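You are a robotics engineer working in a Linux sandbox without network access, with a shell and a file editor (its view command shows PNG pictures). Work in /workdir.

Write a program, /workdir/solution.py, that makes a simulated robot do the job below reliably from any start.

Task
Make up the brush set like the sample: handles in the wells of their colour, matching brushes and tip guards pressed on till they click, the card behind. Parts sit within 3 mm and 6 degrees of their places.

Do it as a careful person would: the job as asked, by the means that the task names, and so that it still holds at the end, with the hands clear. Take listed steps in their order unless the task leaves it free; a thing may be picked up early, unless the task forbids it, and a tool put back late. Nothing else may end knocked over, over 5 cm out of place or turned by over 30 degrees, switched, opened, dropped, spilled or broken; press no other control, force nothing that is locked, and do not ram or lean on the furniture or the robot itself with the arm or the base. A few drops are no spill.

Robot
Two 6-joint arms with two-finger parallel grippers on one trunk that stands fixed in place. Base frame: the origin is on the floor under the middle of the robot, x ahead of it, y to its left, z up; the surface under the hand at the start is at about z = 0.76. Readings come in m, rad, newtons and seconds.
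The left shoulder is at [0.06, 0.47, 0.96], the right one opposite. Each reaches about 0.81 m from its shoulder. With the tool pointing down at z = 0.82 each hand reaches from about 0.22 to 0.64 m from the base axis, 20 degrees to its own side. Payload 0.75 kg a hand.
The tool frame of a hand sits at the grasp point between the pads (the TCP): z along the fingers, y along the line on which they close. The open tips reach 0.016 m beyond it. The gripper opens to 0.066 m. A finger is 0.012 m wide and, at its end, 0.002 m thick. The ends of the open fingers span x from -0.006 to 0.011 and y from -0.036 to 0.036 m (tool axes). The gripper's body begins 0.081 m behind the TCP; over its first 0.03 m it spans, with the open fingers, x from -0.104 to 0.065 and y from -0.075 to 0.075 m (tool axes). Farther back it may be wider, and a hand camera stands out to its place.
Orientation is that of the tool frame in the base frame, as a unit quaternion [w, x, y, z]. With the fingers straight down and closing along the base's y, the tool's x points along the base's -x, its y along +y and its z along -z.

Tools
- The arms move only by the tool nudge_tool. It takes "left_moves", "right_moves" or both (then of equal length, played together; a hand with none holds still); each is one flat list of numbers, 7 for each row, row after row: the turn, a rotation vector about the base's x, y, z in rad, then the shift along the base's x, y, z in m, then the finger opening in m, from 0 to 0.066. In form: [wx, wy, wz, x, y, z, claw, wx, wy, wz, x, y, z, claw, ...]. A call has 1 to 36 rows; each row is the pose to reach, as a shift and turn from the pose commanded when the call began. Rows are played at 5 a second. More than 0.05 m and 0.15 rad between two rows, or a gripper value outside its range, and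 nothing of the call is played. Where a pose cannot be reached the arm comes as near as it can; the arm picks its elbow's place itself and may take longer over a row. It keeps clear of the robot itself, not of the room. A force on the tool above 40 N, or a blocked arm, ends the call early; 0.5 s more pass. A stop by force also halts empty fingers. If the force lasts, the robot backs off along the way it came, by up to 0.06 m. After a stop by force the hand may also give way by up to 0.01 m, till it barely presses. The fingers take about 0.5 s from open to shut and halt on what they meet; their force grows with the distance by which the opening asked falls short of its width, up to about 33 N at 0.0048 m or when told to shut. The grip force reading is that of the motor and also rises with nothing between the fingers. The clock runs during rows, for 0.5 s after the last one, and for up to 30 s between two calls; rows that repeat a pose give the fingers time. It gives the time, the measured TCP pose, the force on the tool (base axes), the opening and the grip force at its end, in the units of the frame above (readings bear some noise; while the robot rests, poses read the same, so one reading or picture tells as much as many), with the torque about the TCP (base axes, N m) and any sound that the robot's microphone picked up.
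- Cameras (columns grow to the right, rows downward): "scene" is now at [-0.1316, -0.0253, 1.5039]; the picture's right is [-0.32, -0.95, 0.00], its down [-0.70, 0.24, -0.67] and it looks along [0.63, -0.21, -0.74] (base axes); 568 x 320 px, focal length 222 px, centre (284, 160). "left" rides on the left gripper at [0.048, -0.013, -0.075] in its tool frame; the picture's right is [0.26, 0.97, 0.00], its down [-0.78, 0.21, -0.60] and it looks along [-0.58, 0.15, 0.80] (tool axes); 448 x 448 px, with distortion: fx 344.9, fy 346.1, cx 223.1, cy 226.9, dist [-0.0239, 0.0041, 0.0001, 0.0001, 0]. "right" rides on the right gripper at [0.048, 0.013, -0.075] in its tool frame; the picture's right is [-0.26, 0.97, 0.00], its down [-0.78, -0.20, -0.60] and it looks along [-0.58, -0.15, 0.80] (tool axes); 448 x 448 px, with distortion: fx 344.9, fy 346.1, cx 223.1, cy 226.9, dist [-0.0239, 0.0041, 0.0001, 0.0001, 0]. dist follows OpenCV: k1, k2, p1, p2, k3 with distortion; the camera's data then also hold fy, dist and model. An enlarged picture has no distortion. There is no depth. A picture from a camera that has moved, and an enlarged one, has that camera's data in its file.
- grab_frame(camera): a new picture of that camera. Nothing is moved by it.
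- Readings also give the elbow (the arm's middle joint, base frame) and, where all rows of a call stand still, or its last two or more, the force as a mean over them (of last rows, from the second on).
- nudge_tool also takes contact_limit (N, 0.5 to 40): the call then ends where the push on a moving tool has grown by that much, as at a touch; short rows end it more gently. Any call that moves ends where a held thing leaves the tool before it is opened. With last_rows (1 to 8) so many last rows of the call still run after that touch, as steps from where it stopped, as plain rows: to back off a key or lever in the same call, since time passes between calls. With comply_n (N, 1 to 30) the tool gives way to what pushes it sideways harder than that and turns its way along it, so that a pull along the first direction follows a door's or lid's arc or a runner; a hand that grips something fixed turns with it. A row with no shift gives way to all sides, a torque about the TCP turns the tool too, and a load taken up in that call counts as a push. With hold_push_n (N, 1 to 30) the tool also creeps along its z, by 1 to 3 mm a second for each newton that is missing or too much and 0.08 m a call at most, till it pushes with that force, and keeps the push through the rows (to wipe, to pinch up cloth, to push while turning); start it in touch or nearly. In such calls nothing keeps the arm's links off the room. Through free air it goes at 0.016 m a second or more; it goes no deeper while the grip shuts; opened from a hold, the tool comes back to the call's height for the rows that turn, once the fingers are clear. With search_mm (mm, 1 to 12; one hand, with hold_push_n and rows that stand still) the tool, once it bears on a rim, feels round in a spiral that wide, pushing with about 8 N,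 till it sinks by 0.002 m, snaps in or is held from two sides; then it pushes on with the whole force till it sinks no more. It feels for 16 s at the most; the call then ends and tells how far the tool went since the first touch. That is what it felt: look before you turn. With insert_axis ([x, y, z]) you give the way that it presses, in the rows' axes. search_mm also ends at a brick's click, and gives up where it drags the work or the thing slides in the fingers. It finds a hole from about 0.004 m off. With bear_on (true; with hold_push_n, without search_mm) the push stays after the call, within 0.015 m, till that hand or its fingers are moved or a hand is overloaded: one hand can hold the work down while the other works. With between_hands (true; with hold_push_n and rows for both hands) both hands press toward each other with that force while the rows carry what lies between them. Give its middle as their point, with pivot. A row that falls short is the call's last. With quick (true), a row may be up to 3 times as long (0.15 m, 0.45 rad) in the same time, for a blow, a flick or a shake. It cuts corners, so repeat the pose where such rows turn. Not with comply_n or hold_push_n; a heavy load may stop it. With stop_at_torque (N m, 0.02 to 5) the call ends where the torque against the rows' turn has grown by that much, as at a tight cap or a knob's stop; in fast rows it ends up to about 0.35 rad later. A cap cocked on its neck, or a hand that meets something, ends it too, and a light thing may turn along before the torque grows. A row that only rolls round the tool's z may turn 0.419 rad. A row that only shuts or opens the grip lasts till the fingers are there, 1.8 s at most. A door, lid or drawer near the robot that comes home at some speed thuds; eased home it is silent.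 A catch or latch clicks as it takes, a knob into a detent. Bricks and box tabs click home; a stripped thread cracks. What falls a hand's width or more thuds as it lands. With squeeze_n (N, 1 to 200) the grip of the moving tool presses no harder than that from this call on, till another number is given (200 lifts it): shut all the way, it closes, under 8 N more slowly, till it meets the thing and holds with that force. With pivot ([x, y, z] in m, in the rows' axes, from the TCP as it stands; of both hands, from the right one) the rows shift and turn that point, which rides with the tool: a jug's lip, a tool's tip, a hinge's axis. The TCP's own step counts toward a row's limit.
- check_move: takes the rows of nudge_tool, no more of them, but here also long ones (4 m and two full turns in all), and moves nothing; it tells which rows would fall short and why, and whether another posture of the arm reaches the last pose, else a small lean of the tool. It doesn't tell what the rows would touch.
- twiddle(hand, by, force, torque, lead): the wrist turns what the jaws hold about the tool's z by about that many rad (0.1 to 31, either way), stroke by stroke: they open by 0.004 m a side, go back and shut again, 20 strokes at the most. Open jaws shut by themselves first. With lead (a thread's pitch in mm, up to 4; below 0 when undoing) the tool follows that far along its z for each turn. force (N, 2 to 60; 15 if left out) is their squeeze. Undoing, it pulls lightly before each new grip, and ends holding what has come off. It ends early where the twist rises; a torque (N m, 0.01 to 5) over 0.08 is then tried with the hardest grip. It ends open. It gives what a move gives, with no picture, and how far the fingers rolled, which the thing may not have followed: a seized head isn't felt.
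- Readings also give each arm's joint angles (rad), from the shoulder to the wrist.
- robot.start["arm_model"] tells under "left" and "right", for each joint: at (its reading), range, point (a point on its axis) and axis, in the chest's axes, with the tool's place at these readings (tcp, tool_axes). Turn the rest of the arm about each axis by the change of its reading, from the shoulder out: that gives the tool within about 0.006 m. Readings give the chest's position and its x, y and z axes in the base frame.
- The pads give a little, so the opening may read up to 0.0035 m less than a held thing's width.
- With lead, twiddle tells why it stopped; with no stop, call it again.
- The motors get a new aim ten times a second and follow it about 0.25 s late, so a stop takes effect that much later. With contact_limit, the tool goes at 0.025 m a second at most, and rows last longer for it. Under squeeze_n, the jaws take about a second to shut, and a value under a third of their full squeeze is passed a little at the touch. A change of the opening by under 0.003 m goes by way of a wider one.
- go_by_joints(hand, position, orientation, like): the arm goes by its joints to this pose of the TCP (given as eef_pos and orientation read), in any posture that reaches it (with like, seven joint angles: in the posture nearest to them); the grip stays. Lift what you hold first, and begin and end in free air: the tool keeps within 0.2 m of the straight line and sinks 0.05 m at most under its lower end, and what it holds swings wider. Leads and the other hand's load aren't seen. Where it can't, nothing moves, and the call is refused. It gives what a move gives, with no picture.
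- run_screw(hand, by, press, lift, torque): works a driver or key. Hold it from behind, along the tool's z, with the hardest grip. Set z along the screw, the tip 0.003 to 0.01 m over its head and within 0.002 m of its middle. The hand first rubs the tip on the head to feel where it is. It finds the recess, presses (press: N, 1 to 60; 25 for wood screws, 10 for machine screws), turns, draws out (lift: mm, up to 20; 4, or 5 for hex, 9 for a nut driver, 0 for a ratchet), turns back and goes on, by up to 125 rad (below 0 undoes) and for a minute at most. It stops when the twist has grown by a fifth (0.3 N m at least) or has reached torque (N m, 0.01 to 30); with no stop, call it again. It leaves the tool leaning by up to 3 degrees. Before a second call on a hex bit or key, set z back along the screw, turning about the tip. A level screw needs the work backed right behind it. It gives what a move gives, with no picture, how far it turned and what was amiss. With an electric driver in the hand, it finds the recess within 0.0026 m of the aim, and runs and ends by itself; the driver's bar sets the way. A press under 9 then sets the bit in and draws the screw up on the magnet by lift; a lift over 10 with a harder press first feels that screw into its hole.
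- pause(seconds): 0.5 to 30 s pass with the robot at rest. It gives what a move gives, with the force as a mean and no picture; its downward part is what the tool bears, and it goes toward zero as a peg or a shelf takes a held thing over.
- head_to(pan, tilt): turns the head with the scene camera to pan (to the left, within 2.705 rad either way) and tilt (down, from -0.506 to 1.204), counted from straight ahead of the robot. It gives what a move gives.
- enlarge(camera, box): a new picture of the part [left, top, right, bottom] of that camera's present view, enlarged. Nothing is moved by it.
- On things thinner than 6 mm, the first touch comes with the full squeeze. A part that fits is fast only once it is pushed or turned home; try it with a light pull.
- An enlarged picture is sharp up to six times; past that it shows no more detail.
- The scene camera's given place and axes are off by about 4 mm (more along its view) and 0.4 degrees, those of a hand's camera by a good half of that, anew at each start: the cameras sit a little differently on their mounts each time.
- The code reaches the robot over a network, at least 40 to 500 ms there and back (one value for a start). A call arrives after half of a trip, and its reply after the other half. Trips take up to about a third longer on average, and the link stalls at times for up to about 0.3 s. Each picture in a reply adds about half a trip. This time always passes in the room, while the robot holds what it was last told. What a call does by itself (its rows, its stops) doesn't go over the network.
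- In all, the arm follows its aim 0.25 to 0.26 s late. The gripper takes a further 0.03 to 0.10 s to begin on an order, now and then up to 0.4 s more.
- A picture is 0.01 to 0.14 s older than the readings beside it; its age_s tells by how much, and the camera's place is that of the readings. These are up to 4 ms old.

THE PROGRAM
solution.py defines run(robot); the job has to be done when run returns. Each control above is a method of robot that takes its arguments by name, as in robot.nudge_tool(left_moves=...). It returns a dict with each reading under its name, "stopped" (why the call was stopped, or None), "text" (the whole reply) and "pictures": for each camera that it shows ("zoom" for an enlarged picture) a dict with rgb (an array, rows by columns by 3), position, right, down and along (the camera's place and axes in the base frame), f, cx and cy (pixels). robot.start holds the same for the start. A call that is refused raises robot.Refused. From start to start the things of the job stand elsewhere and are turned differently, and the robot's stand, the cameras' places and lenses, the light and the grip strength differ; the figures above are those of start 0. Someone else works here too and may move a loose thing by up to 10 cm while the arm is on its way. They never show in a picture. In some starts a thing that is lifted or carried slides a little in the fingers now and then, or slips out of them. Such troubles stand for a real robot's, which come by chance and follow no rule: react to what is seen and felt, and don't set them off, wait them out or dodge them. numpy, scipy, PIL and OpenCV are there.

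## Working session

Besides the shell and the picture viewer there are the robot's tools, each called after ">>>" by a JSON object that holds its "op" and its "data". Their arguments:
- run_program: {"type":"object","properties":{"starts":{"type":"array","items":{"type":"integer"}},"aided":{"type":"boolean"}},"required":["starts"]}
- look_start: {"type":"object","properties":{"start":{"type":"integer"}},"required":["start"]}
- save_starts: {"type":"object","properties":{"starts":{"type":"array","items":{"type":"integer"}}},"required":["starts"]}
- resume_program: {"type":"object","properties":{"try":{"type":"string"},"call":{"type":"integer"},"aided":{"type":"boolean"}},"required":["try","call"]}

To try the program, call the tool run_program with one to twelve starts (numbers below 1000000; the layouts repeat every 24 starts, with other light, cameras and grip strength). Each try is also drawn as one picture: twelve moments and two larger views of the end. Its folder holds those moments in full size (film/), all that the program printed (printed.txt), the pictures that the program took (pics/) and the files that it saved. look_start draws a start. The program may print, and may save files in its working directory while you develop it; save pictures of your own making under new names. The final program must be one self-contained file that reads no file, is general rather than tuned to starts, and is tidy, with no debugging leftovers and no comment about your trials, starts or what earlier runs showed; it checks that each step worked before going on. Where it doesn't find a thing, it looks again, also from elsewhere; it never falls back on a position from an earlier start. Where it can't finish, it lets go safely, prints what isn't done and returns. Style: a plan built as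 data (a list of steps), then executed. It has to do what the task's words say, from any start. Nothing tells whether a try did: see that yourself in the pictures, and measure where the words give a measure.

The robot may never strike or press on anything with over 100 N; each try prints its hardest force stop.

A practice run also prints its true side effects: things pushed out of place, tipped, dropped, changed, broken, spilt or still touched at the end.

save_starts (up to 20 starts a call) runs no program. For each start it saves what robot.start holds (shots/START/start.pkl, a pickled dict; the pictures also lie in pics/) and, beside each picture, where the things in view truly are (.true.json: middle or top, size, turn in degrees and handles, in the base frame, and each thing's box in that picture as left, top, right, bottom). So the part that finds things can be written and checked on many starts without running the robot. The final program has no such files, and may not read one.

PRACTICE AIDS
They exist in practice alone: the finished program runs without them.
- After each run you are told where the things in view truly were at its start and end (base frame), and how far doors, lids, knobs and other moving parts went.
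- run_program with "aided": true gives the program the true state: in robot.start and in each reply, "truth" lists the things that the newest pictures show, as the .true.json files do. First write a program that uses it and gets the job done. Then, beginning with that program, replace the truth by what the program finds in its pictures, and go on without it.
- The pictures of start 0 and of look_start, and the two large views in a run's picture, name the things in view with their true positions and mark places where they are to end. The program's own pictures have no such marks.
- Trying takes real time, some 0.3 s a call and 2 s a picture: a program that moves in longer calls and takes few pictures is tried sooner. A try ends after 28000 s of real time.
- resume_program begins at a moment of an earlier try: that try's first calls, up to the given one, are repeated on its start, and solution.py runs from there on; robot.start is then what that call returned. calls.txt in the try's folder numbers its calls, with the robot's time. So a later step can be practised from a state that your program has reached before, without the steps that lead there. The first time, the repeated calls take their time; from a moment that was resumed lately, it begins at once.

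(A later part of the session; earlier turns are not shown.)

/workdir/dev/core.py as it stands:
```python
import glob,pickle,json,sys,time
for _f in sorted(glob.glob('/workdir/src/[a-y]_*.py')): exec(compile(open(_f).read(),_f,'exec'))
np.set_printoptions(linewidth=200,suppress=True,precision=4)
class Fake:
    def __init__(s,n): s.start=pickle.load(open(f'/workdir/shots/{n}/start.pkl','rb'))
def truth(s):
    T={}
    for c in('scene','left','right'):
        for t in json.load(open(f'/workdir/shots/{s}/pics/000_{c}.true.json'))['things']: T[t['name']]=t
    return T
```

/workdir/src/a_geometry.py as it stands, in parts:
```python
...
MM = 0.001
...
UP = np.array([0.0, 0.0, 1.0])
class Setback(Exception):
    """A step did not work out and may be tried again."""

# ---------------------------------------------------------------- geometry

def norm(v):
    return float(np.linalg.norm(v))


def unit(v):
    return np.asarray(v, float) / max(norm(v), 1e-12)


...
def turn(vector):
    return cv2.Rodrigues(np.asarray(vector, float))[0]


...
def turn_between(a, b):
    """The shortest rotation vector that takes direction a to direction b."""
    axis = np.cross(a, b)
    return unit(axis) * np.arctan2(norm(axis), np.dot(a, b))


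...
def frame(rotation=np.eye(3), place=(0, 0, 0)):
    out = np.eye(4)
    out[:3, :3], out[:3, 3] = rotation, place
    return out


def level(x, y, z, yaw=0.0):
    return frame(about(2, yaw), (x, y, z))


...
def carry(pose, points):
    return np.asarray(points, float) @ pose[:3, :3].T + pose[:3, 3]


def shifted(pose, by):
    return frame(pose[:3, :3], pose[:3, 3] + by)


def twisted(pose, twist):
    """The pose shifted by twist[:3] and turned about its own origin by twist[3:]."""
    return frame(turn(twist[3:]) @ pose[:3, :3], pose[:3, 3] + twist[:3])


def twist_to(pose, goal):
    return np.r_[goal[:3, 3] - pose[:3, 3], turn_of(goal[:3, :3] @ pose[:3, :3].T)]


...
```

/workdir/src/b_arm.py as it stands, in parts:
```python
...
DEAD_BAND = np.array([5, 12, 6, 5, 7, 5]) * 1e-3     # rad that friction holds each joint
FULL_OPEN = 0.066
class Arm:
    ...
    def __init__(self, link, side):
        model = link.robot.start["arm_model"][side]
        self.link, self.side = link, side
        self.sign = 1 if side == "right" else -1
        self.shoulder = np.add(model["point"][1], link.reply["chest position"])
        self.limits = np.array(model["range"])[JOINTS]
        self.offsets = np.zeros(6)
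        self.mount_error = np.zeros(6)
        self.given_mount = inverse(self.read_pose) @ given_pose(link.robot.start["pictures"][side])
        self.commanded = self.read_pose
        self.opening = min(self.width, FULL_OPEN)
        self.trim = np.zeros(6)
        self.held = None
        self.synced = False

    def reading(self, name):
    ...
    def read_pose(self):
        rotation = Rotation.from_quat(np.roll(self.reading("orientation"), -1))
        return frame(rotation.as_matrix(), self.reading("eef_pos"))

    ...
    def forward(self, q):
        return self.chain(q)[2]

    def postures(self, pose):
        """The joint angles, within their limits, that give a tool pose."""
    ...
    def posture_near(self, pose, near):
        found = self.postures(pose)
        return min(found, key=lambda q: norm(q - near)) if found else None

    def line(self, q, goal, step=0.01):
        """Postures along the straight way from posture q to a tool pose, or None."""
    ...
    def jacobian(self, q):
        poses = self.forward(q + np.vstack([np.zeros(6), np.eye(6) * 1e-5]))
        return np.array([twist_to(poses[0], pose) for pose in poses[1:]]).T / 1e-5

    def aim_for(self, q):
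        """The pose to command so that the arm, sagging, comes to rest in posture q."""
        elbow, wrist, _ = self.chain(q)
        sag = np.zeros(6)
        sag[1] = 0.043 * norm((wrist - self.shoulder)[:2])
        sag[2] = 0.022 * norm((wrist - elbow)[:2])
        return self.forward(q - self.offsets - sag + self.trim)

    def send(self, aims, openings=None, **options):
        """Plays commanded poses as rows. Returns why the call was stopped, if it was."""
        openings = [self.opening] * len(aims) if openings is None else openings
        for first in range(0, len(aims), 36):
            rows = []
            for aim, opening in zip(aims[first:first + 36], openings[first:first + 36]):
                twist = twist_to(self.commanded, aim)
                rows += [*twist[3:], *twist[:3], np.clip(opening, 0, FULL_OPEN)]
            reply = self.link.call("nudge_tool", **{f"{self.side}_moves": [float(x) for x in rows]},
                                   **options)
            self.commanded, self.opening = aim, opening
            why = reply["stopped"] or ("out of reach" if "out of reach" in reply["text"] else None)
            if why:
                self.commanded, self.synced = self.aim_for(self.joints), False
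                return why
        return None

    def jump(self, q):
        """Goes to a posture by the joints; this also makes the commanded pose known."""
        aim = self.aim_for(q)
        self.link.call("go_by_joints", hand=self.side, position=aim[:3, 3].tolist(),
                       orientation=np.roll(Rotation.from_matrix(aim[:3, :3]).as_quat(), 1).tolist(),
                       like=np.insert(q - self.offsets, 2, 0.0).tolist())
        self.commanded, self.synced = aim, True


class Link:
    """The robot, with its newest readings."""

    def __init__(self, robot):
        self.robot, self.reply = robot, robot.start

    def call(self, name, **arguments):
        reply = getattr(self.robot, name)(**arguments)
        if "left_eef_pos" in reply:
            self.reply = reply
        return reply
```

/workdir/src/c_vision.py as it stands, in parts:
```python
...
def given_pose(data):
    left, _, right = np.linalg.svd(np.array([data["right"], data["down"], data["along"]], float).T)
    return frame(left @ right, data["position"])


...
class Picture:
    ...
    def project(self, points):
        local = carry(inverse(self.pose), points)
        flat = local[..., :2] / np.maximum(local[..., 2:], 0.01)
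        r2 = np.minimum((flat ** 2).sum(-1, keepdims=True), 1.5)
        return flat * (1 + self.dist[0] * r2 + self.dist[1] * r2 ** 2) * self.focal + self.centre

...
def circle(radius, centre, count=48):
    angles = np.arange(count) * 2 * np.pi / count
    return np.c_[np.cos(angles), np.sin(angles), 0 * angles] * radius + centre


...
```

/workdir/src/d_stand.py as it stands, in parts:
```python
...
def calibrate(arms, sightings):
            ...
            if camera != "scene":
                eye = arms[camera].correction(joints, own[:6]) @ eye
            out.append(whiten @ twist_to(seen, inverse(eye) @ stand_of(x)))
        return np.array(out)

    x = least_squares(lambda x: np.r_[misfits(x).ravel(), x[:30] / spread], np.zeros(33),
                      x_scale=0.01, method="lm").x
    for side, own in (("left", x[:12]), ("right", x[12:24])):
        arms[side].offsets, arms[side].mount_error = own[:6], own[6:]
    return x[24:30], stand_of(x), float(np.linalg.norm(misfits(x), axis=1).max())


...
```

```bash
cd /workdir && cut -c1-260 runs/008_start0/check.txt | sed 's/array//g' | head -40; cat > dev/t9.py <<'EOF'
from core import *
link=Link(Fake(0)); R=Arm(link,'right')
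L=pickle.load(open('/workdir/runs/008_start0/log.pkl','rb'))[1:]
ims=[]
for l in L:
    pic=Picture(l['pic'],given_pose(l['pic'])); link.reply=l['read']; T=R.read_pose
    im=cv2.resize((255*(pic.rgb/255.)**0.55).astype(np.uint8),None,fx=2,fy=2,interpolation=cv2.INTER_CUBIC)
    ax=0 if l['tag'].startswith(('0','180')) else 1
    for z in np.arange(-.22,.021,.02):
        for u in np.arange(-.12,.121,.02):
            p=np.zeros(3); p[2]=z; p[ax]=u
            px=(pic.project(carry(T,p))+.5)*2-.5
            cv2.circle(im,tuple(int(v) for v in px),3 if abs(z)<1e-6 or abs(u)<1e-6 else 2,(255,0,0) if abs(z)<1e-6 or abs(u)<1e-6 else (0,255,0),-1)
    print(l['tag'],R.width,pic.focal)
    ims.append(im)
cv2.imwrite('/workdir/v.png',np.vstack([np.hstack(ims[:2]),np.hstack(ims[2:4])])[...,::-1])
EOF
cd dev && python3 t9.py
```

```text
0.24 45 0 [([-0.  ,  0.22,  3.01, -0.  , -0.87, -0.  ])] every row is in reach
0.24 45 30 [([-0.54,  0.21,  2.88, -1.11, -0.76,  0.07])] every row is in reach
0.24 45 55 [([-0.63,  0.26,  2.67,  1.35,  0.81, -2.85]), ([-0.63,  0.26,  2.67, -1.79, -0.81,  0.29])] every row is in reach
0.24 55 0 [([-0.  ,  0.55,  3.04, -0.  , -1.42, -0.  ])] right hand would fall short: row 2 (row 2: the arm would meet the robot's body; short by 0.043 m and 0.0 rad; no clear posture reaches the last pose from here; it does with the tool turned by [-0.10
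0.24 55 30 [([-0.69,  0.41,  2.89,  2.02,  1.02,  2.97]), ([-0.69,  0.41,  2.89, -1.12, -1.02, -0.17])] right hand would fall short: row 2 (row 2: joint 6 at its end (1 is at the shoulder); short by 0.032 m and 0.0 rad; no clear posture reaches the l
0.24 55 55 [([-0.74,  0.4 ,  2.65, -1.76, -0.97,  0.11])] every row is in reach
0.24 65 0 no ik
0.24 65 30 [([-0.83,  0.63,  2.86,  1.93,  1.24,  2.78]), ([-0.83,  0.63,  2.86, -1.21, -1.24, -0.36])] right hand would fall short: row 2 (row 2: joint 6 at its end (1 is at the shoulder); short by 0.065 m and 0.0 rad; no clear posture reaches the l
0.24 65 55 [([-0.83,  0.55,  2.61, -1.78, -1.13, -0.02])] right hand would fall short: row 2 (row 2: joint 6 at its end (1 is at the shoulder); short by 0.023 m and 0.0 rad; another posture of the arm reaches the last pose)
0.27 45 0 [([-0.  ,  0.21,  2.91, -0.  , -0.76,  0.  ])] every row is in reach
0.27 45 30 [([-0.45,  0.23,  2.79,  2.06,  0.72, -2.98]), ([-0.45,  0.23,  2.79, -1.09, -0.72,  0.16])] every row is in reach
0.27 45 55 [([-0.55,  0.29,  2.59,  1.37,  0.8 , -2.77]), ([-0.55,  0.29,  2.59, -1.77, -0.8 ,  0.37])] every row is in reach
0.27 55 0 [([-0.  ,  0.45,  2.96, -0.  , -1.22, -0.  ])] right hand would fall short: row 2 (row 2: the arm would meet the robot's body; short by 0.008 m and 0.0 rad; no clear posture reaches the last pose from here; it does with the tool turned by [-0.10
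0.27 55 30 [([-0.57,  0.39,  2.81, -1.05, -0.99, -0.07])] right hand would fall short: row 2 (row 2: joint 6 at its end (1 is at the shoulder); short by 0.022 m and 0.0 rad; another posture of the arm reaches the last pose)
0.27 55 55 [([-0.65,  0.41,  2.57,  1.42,  0.97, -2.95]), ([-0.65,  0.41,  2.57, -1.72, -0.97,  0.19])] every row is in reach
0.27 65 0 [([-0.  ,  0.75,  2.95, -0.  , -1.69, -0.  ])] right hand would fall short: row 2 (row 2: the arm would meet the robot's body; short by 0.05 m and 0.0 rad; no clear posture reaches the last pose from here; it does with the tool turned by [-0.07,
0.27 65 30 [([-0.67,  0.59,  2.79,  2.03,  1.23,  2.9 ]), ([-0.67,  0.59,  2.79, -1.11, -1.23, -0.24])] right hand would fall short: row 2 (row 2: joint 6 at its end (1 is at the shoulder); short by 0.056 m and 0.0 rad; no clear posture reaches the l
0.27 65 55 [([-0.73,  0.55,  2.54, -1.71, -1.14,  0.05])] right hand would fall short: row 2 (row 2: joint 6 at its end (1 is at the shoulder); short by 0.006 m and 0.0 rad; another posture of the arm reaches the last pose)
0.3 45 0 [([-0.  ,  0.22,  2.81, -0.  , -0.67,  0.  ])] every row is in reach
0.3 45 30 [([-0.38,  0.25,  2.69,  2.06,  0.68, -2.9 ]), ([-0.38,  0.25,  2.69, -1.09, -0.68,  0.24])] every row is in reach
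0.3 45 55 [([-0.49,  0.32,  2.49,  1.37,  0.8 , -2.68]), ([-0.49,  0.32,  2.49, -1.77, -0.8 ,  0.46])] every row is in reach
0.3 55 0 [([-0.  ,  0.4 ,  2.86, -0.  , -1.08, -0.  ])] every row is in reach
0.3 55 30 [([-0.48,  0.39,  2.72, -1.02, -0.95,  0.03])] right hand would fall short: row 2 (row 2: joint 6 at its end (1 is at the shoulder); short by 0.009 m and 0.0 rad; another posture of the arm reaches the last pose)
0.3 55 55 [([-0.58,  0.43,  2.49,  1.45,  0.97, -2.87]), ([-0.58,  0.43,  2.49, -1.69, -0.97,  0.27])] every row is in reach
0.3 65 0 [([-0.  ,  0.64,  2.87, -0.  , -1.51, -0.  ])] right hand would fall short: row 1, 2 (row 1: the arm can't take that pose from this posture; short by 0.044 m and 0.227 rad; no clear posture reaches the last pose from here; it does with the tool t
0.3 65 30 [([-0.56,  0.56,  2.72, -1.04, -1.2 , -0.13])] right hand would fall short: row 2 (row 2: joint 6 at its end (1 is at the shoulder); short by 0.045 m and 0.0 rad; another posture of the arm reaches the last pose)
0.3 65 55 [([-0.65,  0.56,  2.46, -1.66, -1.14,  0.13])] every row is in reach
0.33 45 0 [([-0.  ,  0.25,  2.7 , -0.  , -0.6 ,  0.  ])] every row is in reach
0.33 45 30 [([-0.33,  0.29,  2.6 ,  2.04,  0.64, -2.81]), ([-0.33,  0.29,  2.6 , -1.1 , -0.64,  0.33])] every row is in reach
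0.33 45 55 [([-0.44,  0.36,  2.4 ,  1.36,  0.79, -2.6 ]), ([-0.44,  0.36,  2.4 , -1.78, -0.79,  0.54])] every row is in reach
0.33 55 0 [([-0.  ,  0.39,  2.76, -0.  , -0.97, -0.  ])] every row is in reach
0.33 55 30 [([-0.41,  0.4 ,  2.63, -1.  , -0.9 ,  0.11])] every row is in reach
0.33 55 55 [([-0.52,  0.46,  2.4 ,  1.46,  0.96, -2.79]), ([-0.52,  0.46,  2.4 , -1.68, -0.96,  0.35])] every row is in reach
0.33 65 0 [([-0.  ,  0.59,  2.78, -0.  , -1.36, -0.  ])] right hand would fall short: row 1, 2 (row 1: the arm can't take that pose from this posture; short by 0.049 m and 0.262 rad; another posture of the arm reaches the last pose)
0.33 65 30 [([-0.48,  0.55,  2.63, -0.99, -1.16, -0.04])] right hand would fall short: row 2 (row 2: joint 6 at its end (1 is at the shoulder); short by 0.027 m and 0.0 rad; another posture of the arm reaches the last pose)
0.33 65 55 [([-0.58,  0.58,  2.38,  1.51,  1.14, -2.93]), ([-0.58,  0.58,  2.38, -1.63, -1.14,  0.21])] every row is in reach
0 0.066 0.066 [740. 740.]
90 0.066 0.066 [740. 740.]
90 0.02 0.0199 [740. 740.]
180 0.02 0.0199 [740. 740.]
```

View /workdir/v.png

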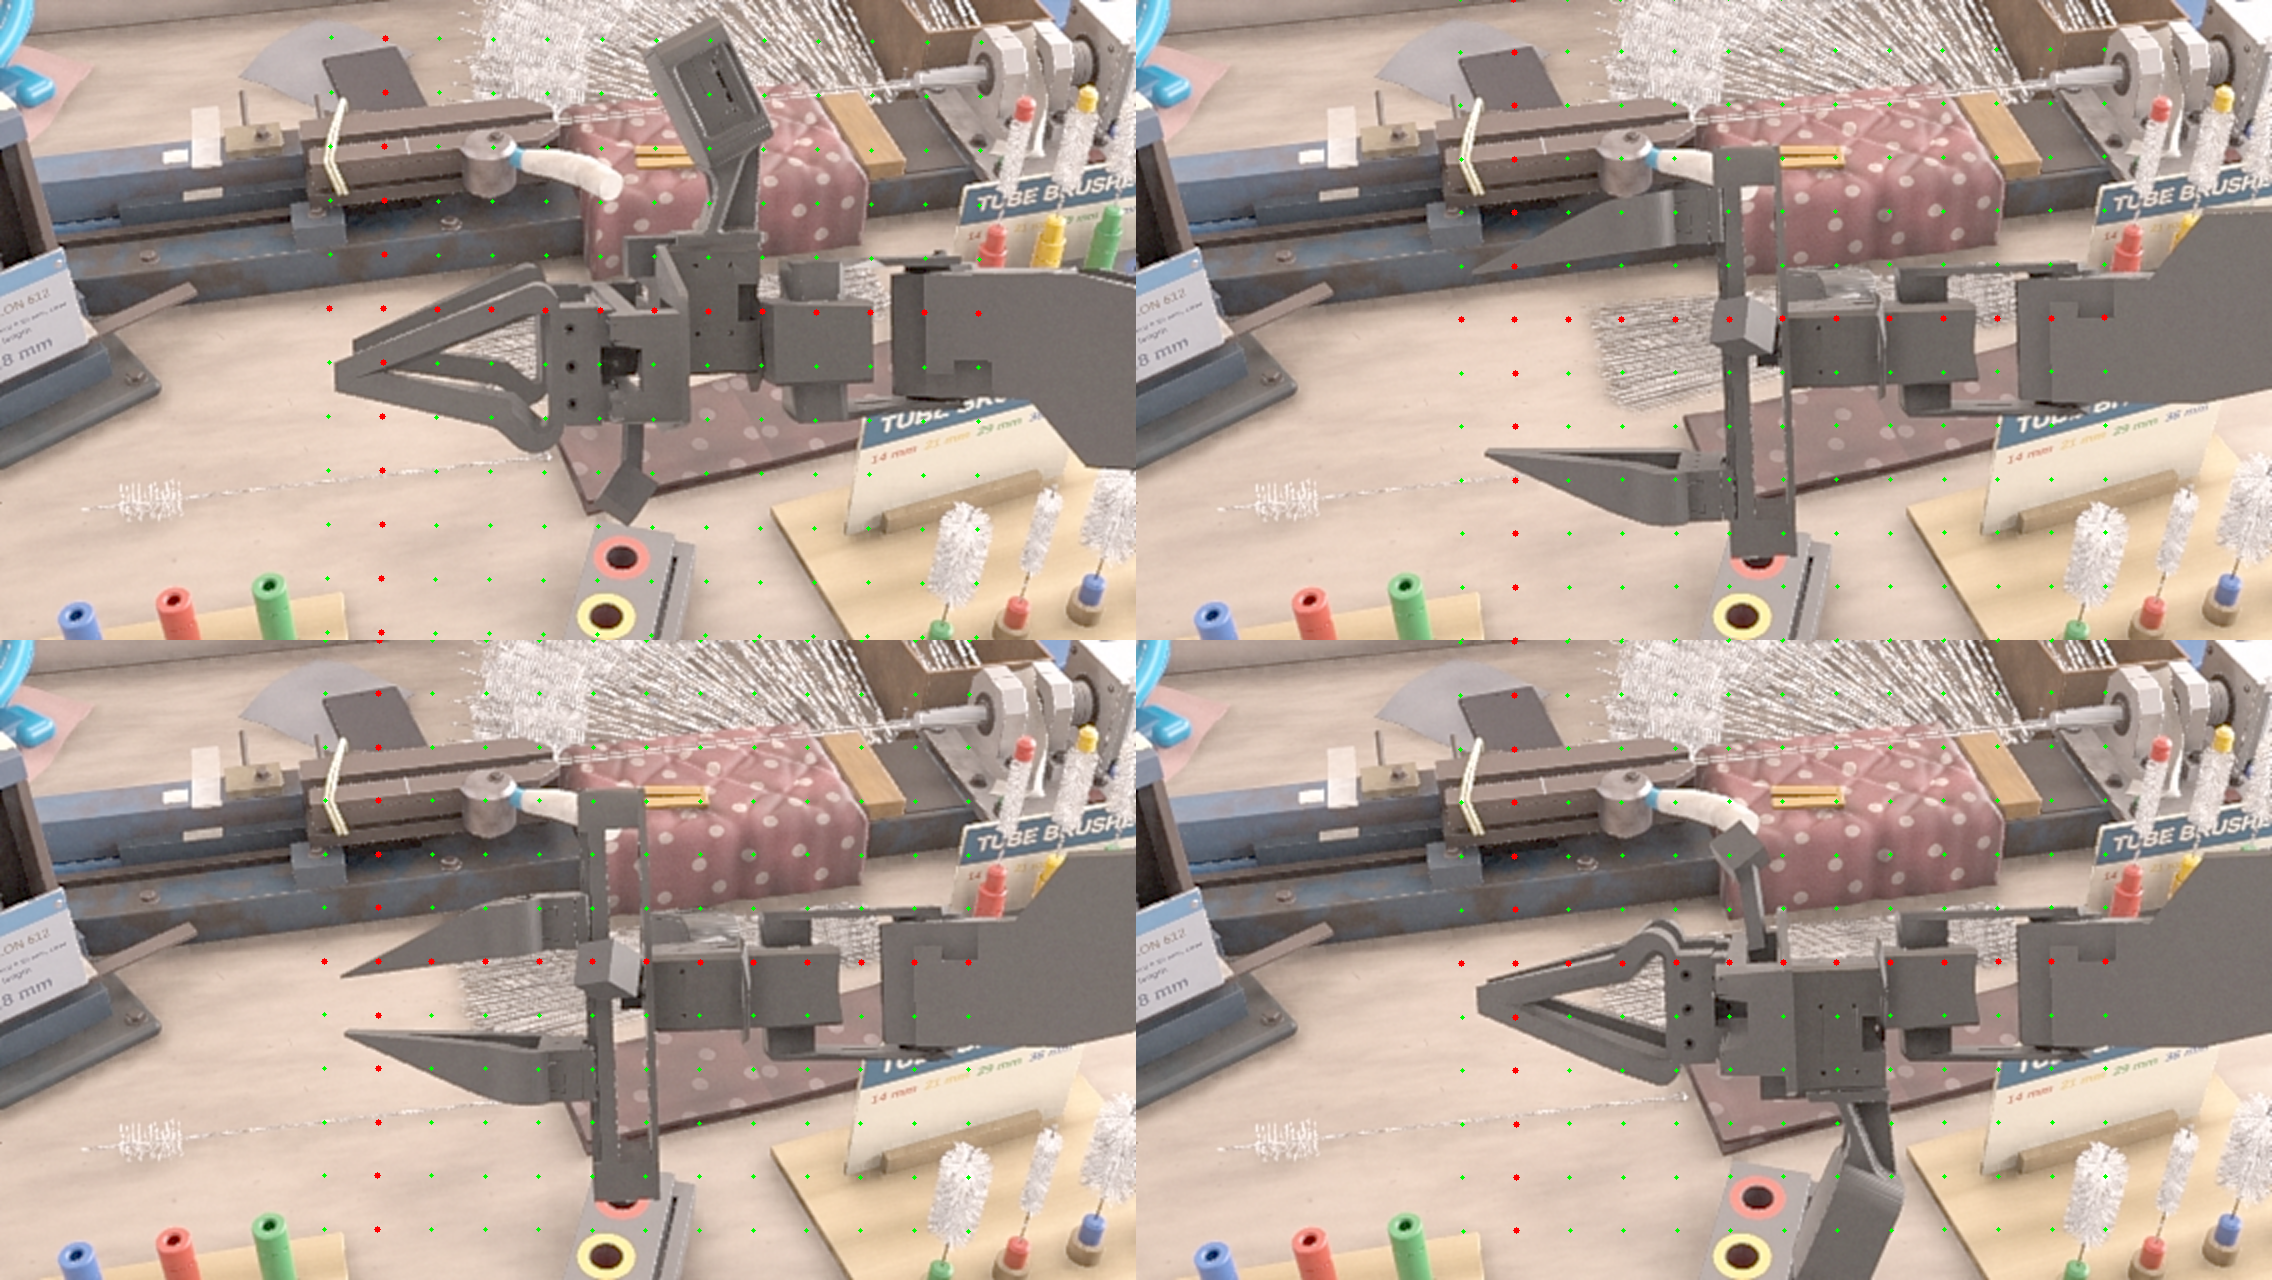

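```bash
cd /workdir
cat > dev/t10.py <<'EOF'
from core import *
link=Link(Fake(0)); R=Arm(link,'right')
E=[];Tq=[];D=[]
for s in range(9):
    for tag,q,r in pickle.load(open(f'/workdir/runs/007_start{s}/rec.pkl','rb')):
        link.reply=r; qq=R.read_joints; J=R.jacobian(qq)
        qp=R.posture_near(R.read_pose,qq)
        E.append(q[JOINTS]-qp); Tq.append(J.T@np.r_[r['right_contact_force'],r['right_ft_torque']]); D.append(twist_to(R.forward(qq),R.read_pose))
        if s==0 and len(E)<25: print((q[JOINTS]*1e3)[0].round(1),qq*1e3,R.read_pose[:3,3],r['right_orientation'],r['right_contact_force'],r.get('right_mean force'))
E=np.array(E);Tq=np.array(Tq);D=np.array(D)
print('pose-fk(q) mean',D.mean(0)*1e3,'std',D.std(0)*1e3)
for j in range(6):
    a,b=np.polyfit(E[:,j],Tq[:,j],1); print(j,'K',a,'b',b,'corr',np.corrcoef(E[:,j],Tq[:,j])[0,1],'E std',E[:,j].std(),'T std',Tq[:,j].std())
EOF
cd dev && python3 t10.py
```

```text
962.3 [ 963.  222. 1843. -778.  773. 1363.] [ 0.4072 -0.1424  0.9424] [0.334, -0.041, 0.942, 0.009] [-2.2, -2.4, 0.7] [-2.2, -2.3, 0.52]
963.3 [ 962.  222. 1843. -778.  773. 1363.] [ 0.4073 -0.1424  0.9424] [0.334, -0.041, 0.942, 0.009] [-0.7, -0.5, 1.0] None
964.3 [ 962.  222. 1843. -778.  771. 1363.] [ 0.4073 -0.1423  0.9425] [0.334, -0.041, 0.942, 0.009] [-0.5, -3.3, -0.5] None
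965.3 [ 962.  222. 1841. -778.  771. 1363.] [ 0.4074 -0.1422  0.9425] [0.334, -0.041, 0.941, 0.01] [-0.3, -0.7, 1.4] None
966.3 [ 963.  222. 1841. -778.  771. 1363.] [ 0.4074 -0.1421  0.9425] [0.334, -0.041, 0.941, 0.01] [-0.2, -1.7, 0.4] None
967.3 [ 963.  222. 1841. -778.  771. 1363.] [ 0.4074 -0.1421  0.9425] [0.334, -0.041, 0.941, 0.01] [-0.4, 0.1, 0.8] None
968.3 [ 963.  222. 1841. -778.  771. 1363.] [ 0.4074 -0.142   0.9425] [0.334, -0.041, 0.941, 0.01] [-0.6, -0.6, 0.2] None
969.3 [ 963.  222. 1841. -778.  771. 1363.] [ 0.4074 -0.1419  0.9425] [0.334, -0.041, 0.941, 0.01] [-2.1, -1.7, 1.2] None
970.3 [ 965.  222. 1841. -778.  771. 1363.] [ 0.4067 -0.1413  0.9424] [0.334, -0.043, 0.941, 0.01] [-1.8, -2.1, 0.1] None
971.3 [ 969.  222. 1841. -778.  771. 1363.] [ 0.4058 -0.1402  0.9423] [0.334, -0.044, 0.941, 0.011] [-1.1, -2.2, -0.1] None
972.3 [ 969.  222. 1841. -780.  771. 1363.] [ 0.4059 -0.1401  0.9423] [0.334, -0.044, 0.941, 0.011] [-1.4, -0.4, 0.8] None
973.3 [ 969.  222. 1841. -780.  771. 1363.] [ 0.4059 -0.14    0.9423] [0.334, -0.044, 0.941, 0.011] [0.2, -1.3, 0.7] None
974.3 [ 969.  222. 1841. -780.  771. 1363.] [ 0.4059 -0.14    0.9423] [0.334, -0.044, 0.941, 0.011] [-2.1, -0.5, 0.7] None
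975.3 [ 970.  223. 1841. -780.  770. 1363.] [ 0.4053 -0.1392  0.9423] [0.334, -0.046, 0.941, 0.011] [-0.8, -0.2, 0.8] None
976.3 [ 970.  223. 1841. -780.  770. 1363.] [ 0.4053 -0.1391  0.9423] [0.334, -0.046, 0.941, 0.011] [-0.9, -0.8, 0.8] None
977.3 [ 972.  223. 1841. -782.  770. 1365.] [ 0.4049 -0.1386  0.9424] [0.335, -0.046, 0.941, 0.012] [0.0, 0.0, 1.5] None
978.3 [ 972.  223. 1841. -782.  770. 1365.] [ 0.4049 -0.1386  0.9423] [0.335, -0.046, 0.941, 0.012] [0.2, 1.3, 1.3] None
979.3 [ 972.  223. 1841. -782.  770. 1365.] [ 0.4046 -0.1384  0.9423] [0.335, -0.047, 0.941, 0.012] [1.6, 1.6, 0.8] None
980.3 [ 972.  223. 1843. -782.  770. 1365.] [ 0.4045 -0.1384  0.9422] [0.335, -0.047, 0.941, 0.012] [0.2, 1.8, 0.9] None
981.3 [ 974.  223. 1843. -782.  770. 1365.] [ 0.4038 -0.1378  0.9423] [0.335, -0.048, 0.941, 0.011] [0.2, -0.3, 0.2] None
982.3 [ 976.  223. 1843. -782.  770. 1365.] [ 0.4033 -0.1373  0.9423] [0.335, -0.049, 0.941, 0.012] [0.4, -1.2, -0.1] None
983.3 [ 976.  223. 1843. -782.  770. 1365.] [ 0.4029 -0.1373  0.9422] [0.335, -0.049, 0.941, 0.012] [0.1, -0.1, 0.4] None
984.3 [ 977.  223. 1843. -782.  770. 1365.] [ 0.4027 -0.1365  0.9422] [0.335, -0.049, 0.941, 0.012] [-1.1, -0.6, 0.2] None
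985.3 [ 979.  223. 1843. -782.  770. 1365.] [ 0.4023 -0.1361  0.9422] [0.335, -0.05, 0.941, 0.012] [0.3, -1.2, 0.4] None
pose-fk(q) mean [-0.1365 -0.4642  0.0309  0.5404 -0.6636 -0.6209] std [0.2388 0.3077 0.3705 1.1945 1.0268 1.2192]
0 K -10.833751944024172 b -0.04045504820334789 corr -0.0650747734042821 E std 0.0021006207746434237 T std 0.3497146929666173
1 K -100.00028091752924 b -1.1946847014593858 corr -0.8246216043374238 E std 0.006005530374990636 T std 0.728279154219296
2 K -110.36088739652175 b -0.7175433702625562 corr -0.5313957308045038 E std 0.004069357219509964 T std 0.8451288707168435
3 K -3.3040827647176267 b 0.00017994391732480678 corr -0.07649536614149105 E std 0.003563021610723403 T std 0.1538984501692874
4 K -27.410829976523704 b 0.07046072624923087 corr -0.298825071429874 E std 0.00393428349066444 T std 0.36088663955144323
5 K -1.9142302594985654 b 0.01061051726497781 corr -0.25187189618954753 E std 0.005131254725946192 T std 0.03899761431981801
```

```bash
cd /workdir && python3 - <<'EOF'
import re
s=open('src/b_arm.py').read()
a=s.index('    def aim_for(self, q):'); b=s.index('class Link:')
s=s[:a]+'''    def aim_for(self, q):
        """The pose to command so that the arm, sagging, comes to rest in posture q."""
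        elbow, wrist, _ = self.chain(q)
        sag = np.zeros(6)
        sag[1] = 0.043 * norm((wrist - self.shoulder)[:2])
        sag[2] = 0.022 * norm((wrist - elbow)[:2])
        return self.forward(q - self.offsets - sag + self.trim)

    def play(self, postures, **options):
        """Plays postures as rows, with further rows between them where steps are too long."""
        aims, last, before = [], self.commanded, self.target
        for q in postures:
            twist = twist_to(last, self.aim_for(q))
            count = int(max(norm(twist[:3]) / 0.045, norm(twist[3:]) / 0.135)) + 1
            aims += [twisted(last, twist * i / count) for i in range(1, count + 1)]
            last = aims[-1]
        self.target = postures[-1]
        for first in range(0, len(aims), 36):
            rows = []
            for aim in aims[first:first + 36]:
                twist = twist_to(self.commanded, aim)
                rows += [*twist[3:], *twist[:3], self.opening]
            reply = self.link.call("nudge_tool", **{f"{self.side}_moves": [float(x) for x in rows]},
                                   **options)
            self.commanded = aim
            why = reply["stopped"] or ("out of reach" if "out of reach" in reply["text"] else None)
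            if why:
                self.lose_track()
                raise Stopped(f"the {self.side} arm was stopped: {why}")

    def lose_track(self):
        self.target, self.trim, self.synced = self.joints, np.zeros(6), False
        self.commanded = self.aim_for(self.target)

    def follow(self, way, speed=1.0, **options):
        """Moves through a list of postures, easing in and out; speed 1 is the fastest."""
        way = np.vstack([self.target, way])
        way = np.vstack([np.linspace(a, b, 4, endpoint=False) for a, b in zip(way, way[1:])] + [way[-1]])
        poses = self.forward(way)
        steps = np.abs([twist_to(a, b) for a, b in zip(poses, poses[1:])])
        effort = np.max([np.linalg.norm(steps[:, :3], axis=1) / 0.04,
                         np.linalg.norm(steps[:, 3:], axis=1) / 0.12,
                         np.abs(np.diff(way, axis=0)).max(1) / 0.13], 0) / speed
        done = np.r_[0, np.cumsum(effort + 1e-9)]
        count = int(done[-1]) + 2
        pace = np.minimum(1, np.minimum(np.arange(1, count + 1), np.arange(count, 0, -1)) / 2)
        marks = np.cumsum(pace) / pace.sum() * done[-1]
        self.play(np.array([np.interp(marks, done, joint) for joint in way.T]).T, **options)

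    def glide(self, pose, speed=0.4, **options):
        way = self.line(self.target, pose)
        if way is None:
            raise Setback(f"the {self.side} arm cannot go straight there")
        self.follow(way, speed, **options)

    def settle(self, pose, tolerance=0.6 * MM, tries=5):
        """Comes down on a pose, again and again with a corrected aim, till it rests there.

        Every joint arrives the way that it turns when the tool sinks, so that friction holds it
        back by the same amount each time and also in a descent that follows.
        """
        q = self.posture_near(pose, self.target)
        if q is None:
            raise Setback(f"out of the {self.side} arm's reach")
        jacobian = self.jacobian(q)
        lead = np.linalg.solve(jacobian, [0, 0, 0.009, 0, 0, 0])
        lead = np.where(lead < 0, -1, 1) * np.maximum(np.abs(lead), 2.2 * DEAD_BAND)
        if not self.trim.any():
            self.trim = -np.sign(lead) * DEAD_BAND * 0.7
        for attempt in range(tries):
            self.play([q + lead * share for share in (1, 1, 0.6, 0.25, 0, 0)])
            miss = twist_to(self.pose, pose)
            if norm(miss[:2]) < tolerance and abs(miss[2]) < 2 * tolerance:
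                break
            self.trim = self.trim + np.linalg.solve(jacobian, miss) * (0.7 if attempt else 1)
        return norm(miss[:2])

    def grip(self, opening, **options):
        self.opening = float(np.clip(opening, 0, FULL_OPEN))
        self.play([self.target] * 3, **options)

    def jump(self, q):
        """Goes to a posture by the joints; this also makes the commanded pose known."""
        self.trim = np.zeros(6)
        aim = self.aim_for(q)
        self.link.call("go_by_joints", hand=self.side, position=aim[:3, 3].tolist(),
                       orientation=np.roll(Rotation.from_matrix(aim[:3, :3]).as_quat(), 1).tolist(),
                       like=np.insert(q - self.offsets, 2, 0.0).tolist())
        self.commanded, self.target, self.synced = aim, q, True


'''+s[b:]
s=s.replace("aims, last, before = [], self.commanded, self.target","aims, last = [], self.commanded")
s=s.replace('''        self.commanded = self.read_pose
        self.opening = min(self.width, FULL_OPEN)
        self.trim = np.zeros(6)
        self.held = None
        self.synced = False
''','''        self.opening = min(self.width, FULL_OPEN)
        self.held = None
        self.lose_track()
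''')
open('src/b_arm.py','w').write(s)
s=open('src/a_geometry.py').read()
s=s.replace('''

# ---------------------------------------------------------------- geometry''','''

class Stopped(Setback):
    """An arm did not get to the end of its move."""


# ---------------------------------------------------------------- geometry''')
open('src/a_geometry.py','w').write(s)
s=open('src/d_stand.py').read()
s=s.replace('''        arms[side].offsets, arms[side].mount_error = own[:6], own[6:]
''','''        arms[side].target = arms[side].target + own[:6] - arms[side].offsets
        arms[side].offsets, arms[side].mount_error = own[:6], own[6:]
''')
open('src/d_stand.py','w').write(s)
EOF
cat > src/e_parts.py <<'EOF'
# ---------------------------------------------------------------- the parts

# Coloured pieces of each kind as outlines of (height, radius), in mm from the lower end.
OUTLINES = {
    "handle": [[(0, 9), (1, 10), (79, 10), (80, 9)]],
    "brush": [[(15, 7), (33, 7), (35, 5.5)], [(0, 3), (1, 3.75), (15, 3.75)]],
    "guard": [[(0, 6), (13, 6), (16, 3.5)]],
}
BRISTLE_RADIUS = {"red": 7, "yellow": 10.5, "green": 14.5, "blue": 18}
CARD_SIZE = np.array([0.17, 0.003, 0.115])
PAD_MIDDLE = 2.5 * MM


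class Part:
    """A handle, brush or guard: round about its z, with the origin at its lower end."""

    def __init__(self, kind, colour):
        self.kind, self.colour, self.name = kind, colour, f"{colour} {kind}"
        self.pose = self.spread = None
        self.fitted = False
        self.outlines = [np.array(outline) * MM for outline in OUTLINES[kind]]
        self.radius = self.outlines[0][:, 1].max()
        self.drums = [(o[0, 0], o[-1, 0], o[:, 1].max()) for o in self.outlines]
        if kind == "brush":
            self.drums += [(0.035, 0.134, 1.5 * MM), (0.06, 0.127, BRISTLE_RADIUS[colour] * MM)]

    def solids(self, pose):
        return [(pose @ level(0, 0, (low + high) / 2), (0, 0, (high - low) / 2), radius)
                for low, high, radius in self.drums]

    def spheres(self):
        return np.array([(0, 0, z, radius) for low, high, radius in self.drums
                         for z in np.linspace(low + radius / 2, high - radius / 2,
                                              int((high - low) / 0.012) + 2)])

    def hulls(self, pic, pose, above=0.0):
        """For each coloured piece, the points of its border in a picture, going clockwise."""
        out = []
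        for outline in self.outlines:
            if outline[-1, 0] > above:
                points = np.vstack([circle(r, (0, 0, max(z, above))) for z, r in outline])
                pixels = pic.project(carry(pose, points)).astype(np.float32)
                order = cv2.convexHull(pixels, returnPoints=False)[:, 0]
                out.append((points[order], pixels[order]))
        return out

    def borders(self, above=0.0):
        def borders(pic, pose):
            hulls, out = self.hulls(pic, pose, above), []
            for points, pixels in hulls:
                lengths = np.linalg.norm(np.roll(pixels, -1, 0) - pixels, axis=1)
                done = np.r_[0, np.cumsum(lengths)]
                marks = np.linspace(0, done[-1], int(np.clip(done[-1] / 3, 24, 160)))
                path = np.array([np.interp(marks, done, np.r_[c, c[0]]) for c in points.T]).T
                keep = path[:-1, 2] > (above + 0.5 * MM if above else -1)
                for other in (other for _, other in hulls if other is not pixels):
                    keep &= [cv2.pointPolygonTest(other, (float(u), float(v)), True) < -2
                             for u, v in pic.project(carry(pose, path[:-1]))]
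                out.append((self.colour, path[:-1][keep], path[1:][keep]))
            return out
        return borders


EOF
cat > src/f_room.py <<'EOF'
# ---------------------------------------------------------------- keeping clear

def hand_spheres(opening):
    """Spheres (x, y, z, radius) that fill the hand and the wrist, in the tool frame."""
    out = []
    for z in np.linspace(14.5, -72, 13):
        radius = min(1 + (16 - z) / 6, 12)
        half = min(5.5 + (16 - z) * 0.355, 29.5 if z > -60 else 20) - radius
        out += [(PAD_MIDDLE / MM + across * half, side * (opening / MM / 2 + radius), z, radius)
                for across in (-1, 0, 1) for side in (-1, 1)]
    out += [(x, y, -91, 13) for x in (-9, 9) for y in range(-65, 66, 13)]
    out += [(54, y, -87, 14) for y in (-12, 12)] + [(32, 0, -90, 12), (-45, 0, -128, 18)]
    out += [(x, y, z, 20) for x, z in ((-92, -114), (-73, -124)) for y in (-8, 8)]
    out += [(-12, 0, -120, 30), (0, 0, -160, 36), (0, 0, -200, 38)]
    return np.array(out) * MM


def finger_corners(width, side):
    """Corners of the part of a finger that its hand's camera can see."""
    return np.array([(x, side * (width / MM / 2 + y), z) for z, xs, thick in
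                     ((16, (-3, 8), 2), (-52, (-28, 31), 24)) for x in xs for y in (0, thick)]) * MM


def box(pose, low, high):
    low, high = np.array(low, float), np.array(high, float)
    return pose @ level(*(low + high) / 2), (high - low) / 2, 0.0


def rod(start, end, radius):
    axes = turn(turn_between(UP, end - start))
    return frame(axes, (start + end) / 2), (0, 0, norm(end - start) / 2), radius


def gaps(solids, centres, radii):
    """For each set of spheres, the least distance to solids (pose, half sizes, rounding)."""
    least = np.full(len(centres), 1.0)
    for pose, half, rounding in solids:
        beyond = np.abs((centres - pose[:3, 3]) @ pose[:3, :3]) - half
        level_gap = np.hypot(np.maximum(beyond[..., 0], 0), np.maximum(beyond[..., 1], 0)) - rounding
        gap = np.hypot(np.maximum(level_gap, 0), np.maximum(beyond[..., 2], 0))
        inside = np.minimum(np.maximum(beyond[..., 2], beyond[..., :2].max(-1) - rounding), 0)
        least = np.minimum(least, (gap + inside - radii).min(-1))
    return least


def clearance(arm, postures, solids, opening, load=None):
    """The gap between the solids and an arm, with the spheres that it carries, in each posture."""
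    elbow, wrist, tool = arm.chain(np.atleast_2d(postures))
    spheres = hand_spheres(opening) if load is None else np.vstack([hand_spheres(opening), load])
    centres = spheres[:, :3] @ tool[:, :3, :3].transpose(0, 2, 1) + tool[:, None, :3, 3]
    forearm = wrist[:, None] + (elbow - wrist)[:, None] * np.linspace(0.15, 0.9, 6)[:, None]
    return gaps(solids, np.concatenate([centres, forearm], 1), np.r_[spheres[:, 3], [0.036] * 6])


def strain(arm, q):
    """How awkward a posture is: stretched, folded, near a joint's end or with a straight wrist."""
    reach = arm.chain(q)[1] - arm.shoulder
    read = q - arm.offsets
    to_end = np.minimum(read - arm.limits[:, 0], arm.limits[:, 1] - read).min()
    return (max(0, (norm(reach) - 0.55) / 0.03) ** 2 + max(0, (0.17 - norm(reach[:2])) / 0.04) ** 2
            + max(0, (0.6 - abs(q[4])) / 0.25) ** 2 + max(0, (0.25 - to_end) / 0.15) ** 2
            + 0.1 * q[3] ** 2 + 0.05 * q[5] ** 2)


def stances(arm, tools, solids, opening, back, rise):
    """Rates tool poses at which to take or leave a thing.

    The hand has to get there from back along its fingers and from straight above. Returns
    (cost, index of the pose, posture) for those that will do, the best first.
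    """
    found = []
    for index, tool in enumerate(tools):
        for q in arm.postures(tool):
            way = [q] + [arm.posture_near(shifted(tool, by * share), q)
                         for by in (-tool[:3, 2] * back, UP * rise) for share in (0.5, 1)]
            if all(p is not None and np.abs(p - q).max() < 1.0 and abs(p[4]) > 0.25 for p in way):
                found.append((index, way))
    if not found:
        return []
    free = clearance(arm, np.vstack([way for _, way in found]), solids, opening).reshape(-1, 5)
    out = [(max(strain(arm, q) for q in way) + max(0, (0.022 - gap.min()) / 0.008) ** 2, index, way[0])
           for (index, way), gap in zip(found, free) if gap.min() > 2 * MM and gap[2::2].min() > 5 * MM]
    return sorted(out, key=lambda stance: stance[0])


def route(arm, start, goal, solids, opening, load, margin=0.018):
    """Postures that lead clear of the solids from start to goal, by as low a way as will do."""
    ends = arm.forward(np.array([start, goal]))[:, :3, 3]
    at_ends = clearance(arm, [start, goal], solids, opening, load) - 1.5 * MM
    checked = {}

    def clear(a, b):
        key = a.tobytes() + b.tobytes()
        if key not in checked:
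            way = np.linspace(a, b, int(np.abs(b - a).max() / 0.025) + 2)
            away = np.linalg.norm(arm.forward(way)[:, None, :3, 3] - ends, axis=-1)
            need = np.minimum(margin, (at_ends + 0.2 * np.maximum(away - 0.01, 0)).min(1))
            checked[key] = all(np.all(clearance(arm, way[k::5], solids, opening, load) >= need[k::5])
                               for k in (2, 0, 4, 1, 3) if k < len(way))
        return checked[key]

    def escapes(q):
        tool, out = arm.forward(q), [[q]]
        inward = unit((arm.shoulder - tool[:3, 3]) * [1, 1, 0])
        for way in (UP, unit(UP - tool[:3, 2]), unit(2 * UP + inward), unit(2 * UP - inward)):
            chain = [q]
            for length in (0.03, 0.06, 0.1, 0.15, 0.21, 0.28):
                following = arm.posture_near(shifted(tool, way * length), chain[-1])
                if following is None:
                    break
                chain = chain + [following]
                out.append(chain)
        return out

    def length(way):
        return (np.abs(np.diff(way, axis=0)) * [3, 3, 3, 1, 1, 1]).max(1).sum()

    outs, ins = ([way for way in escapes(q) if all(map(clear, way, way[1:]))] for q in (start, goal))
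    ways = [out + into[::-1] for out in outs for into in ins]
    high = np.array([(start[0] + goal[0]) / 2, -0.3, 1.6, 0, 0.9, 0])
    ways += [out + [high] + into[::-1] for out in outs[::2] for into in ins[::2]]
    for way in sorted(ways, key=length):
        if all(clear(a, b) or False for a, b in zip(way, way[1:])):
            return way[1:]
    return None


EOF
```

```text
(no output)
```

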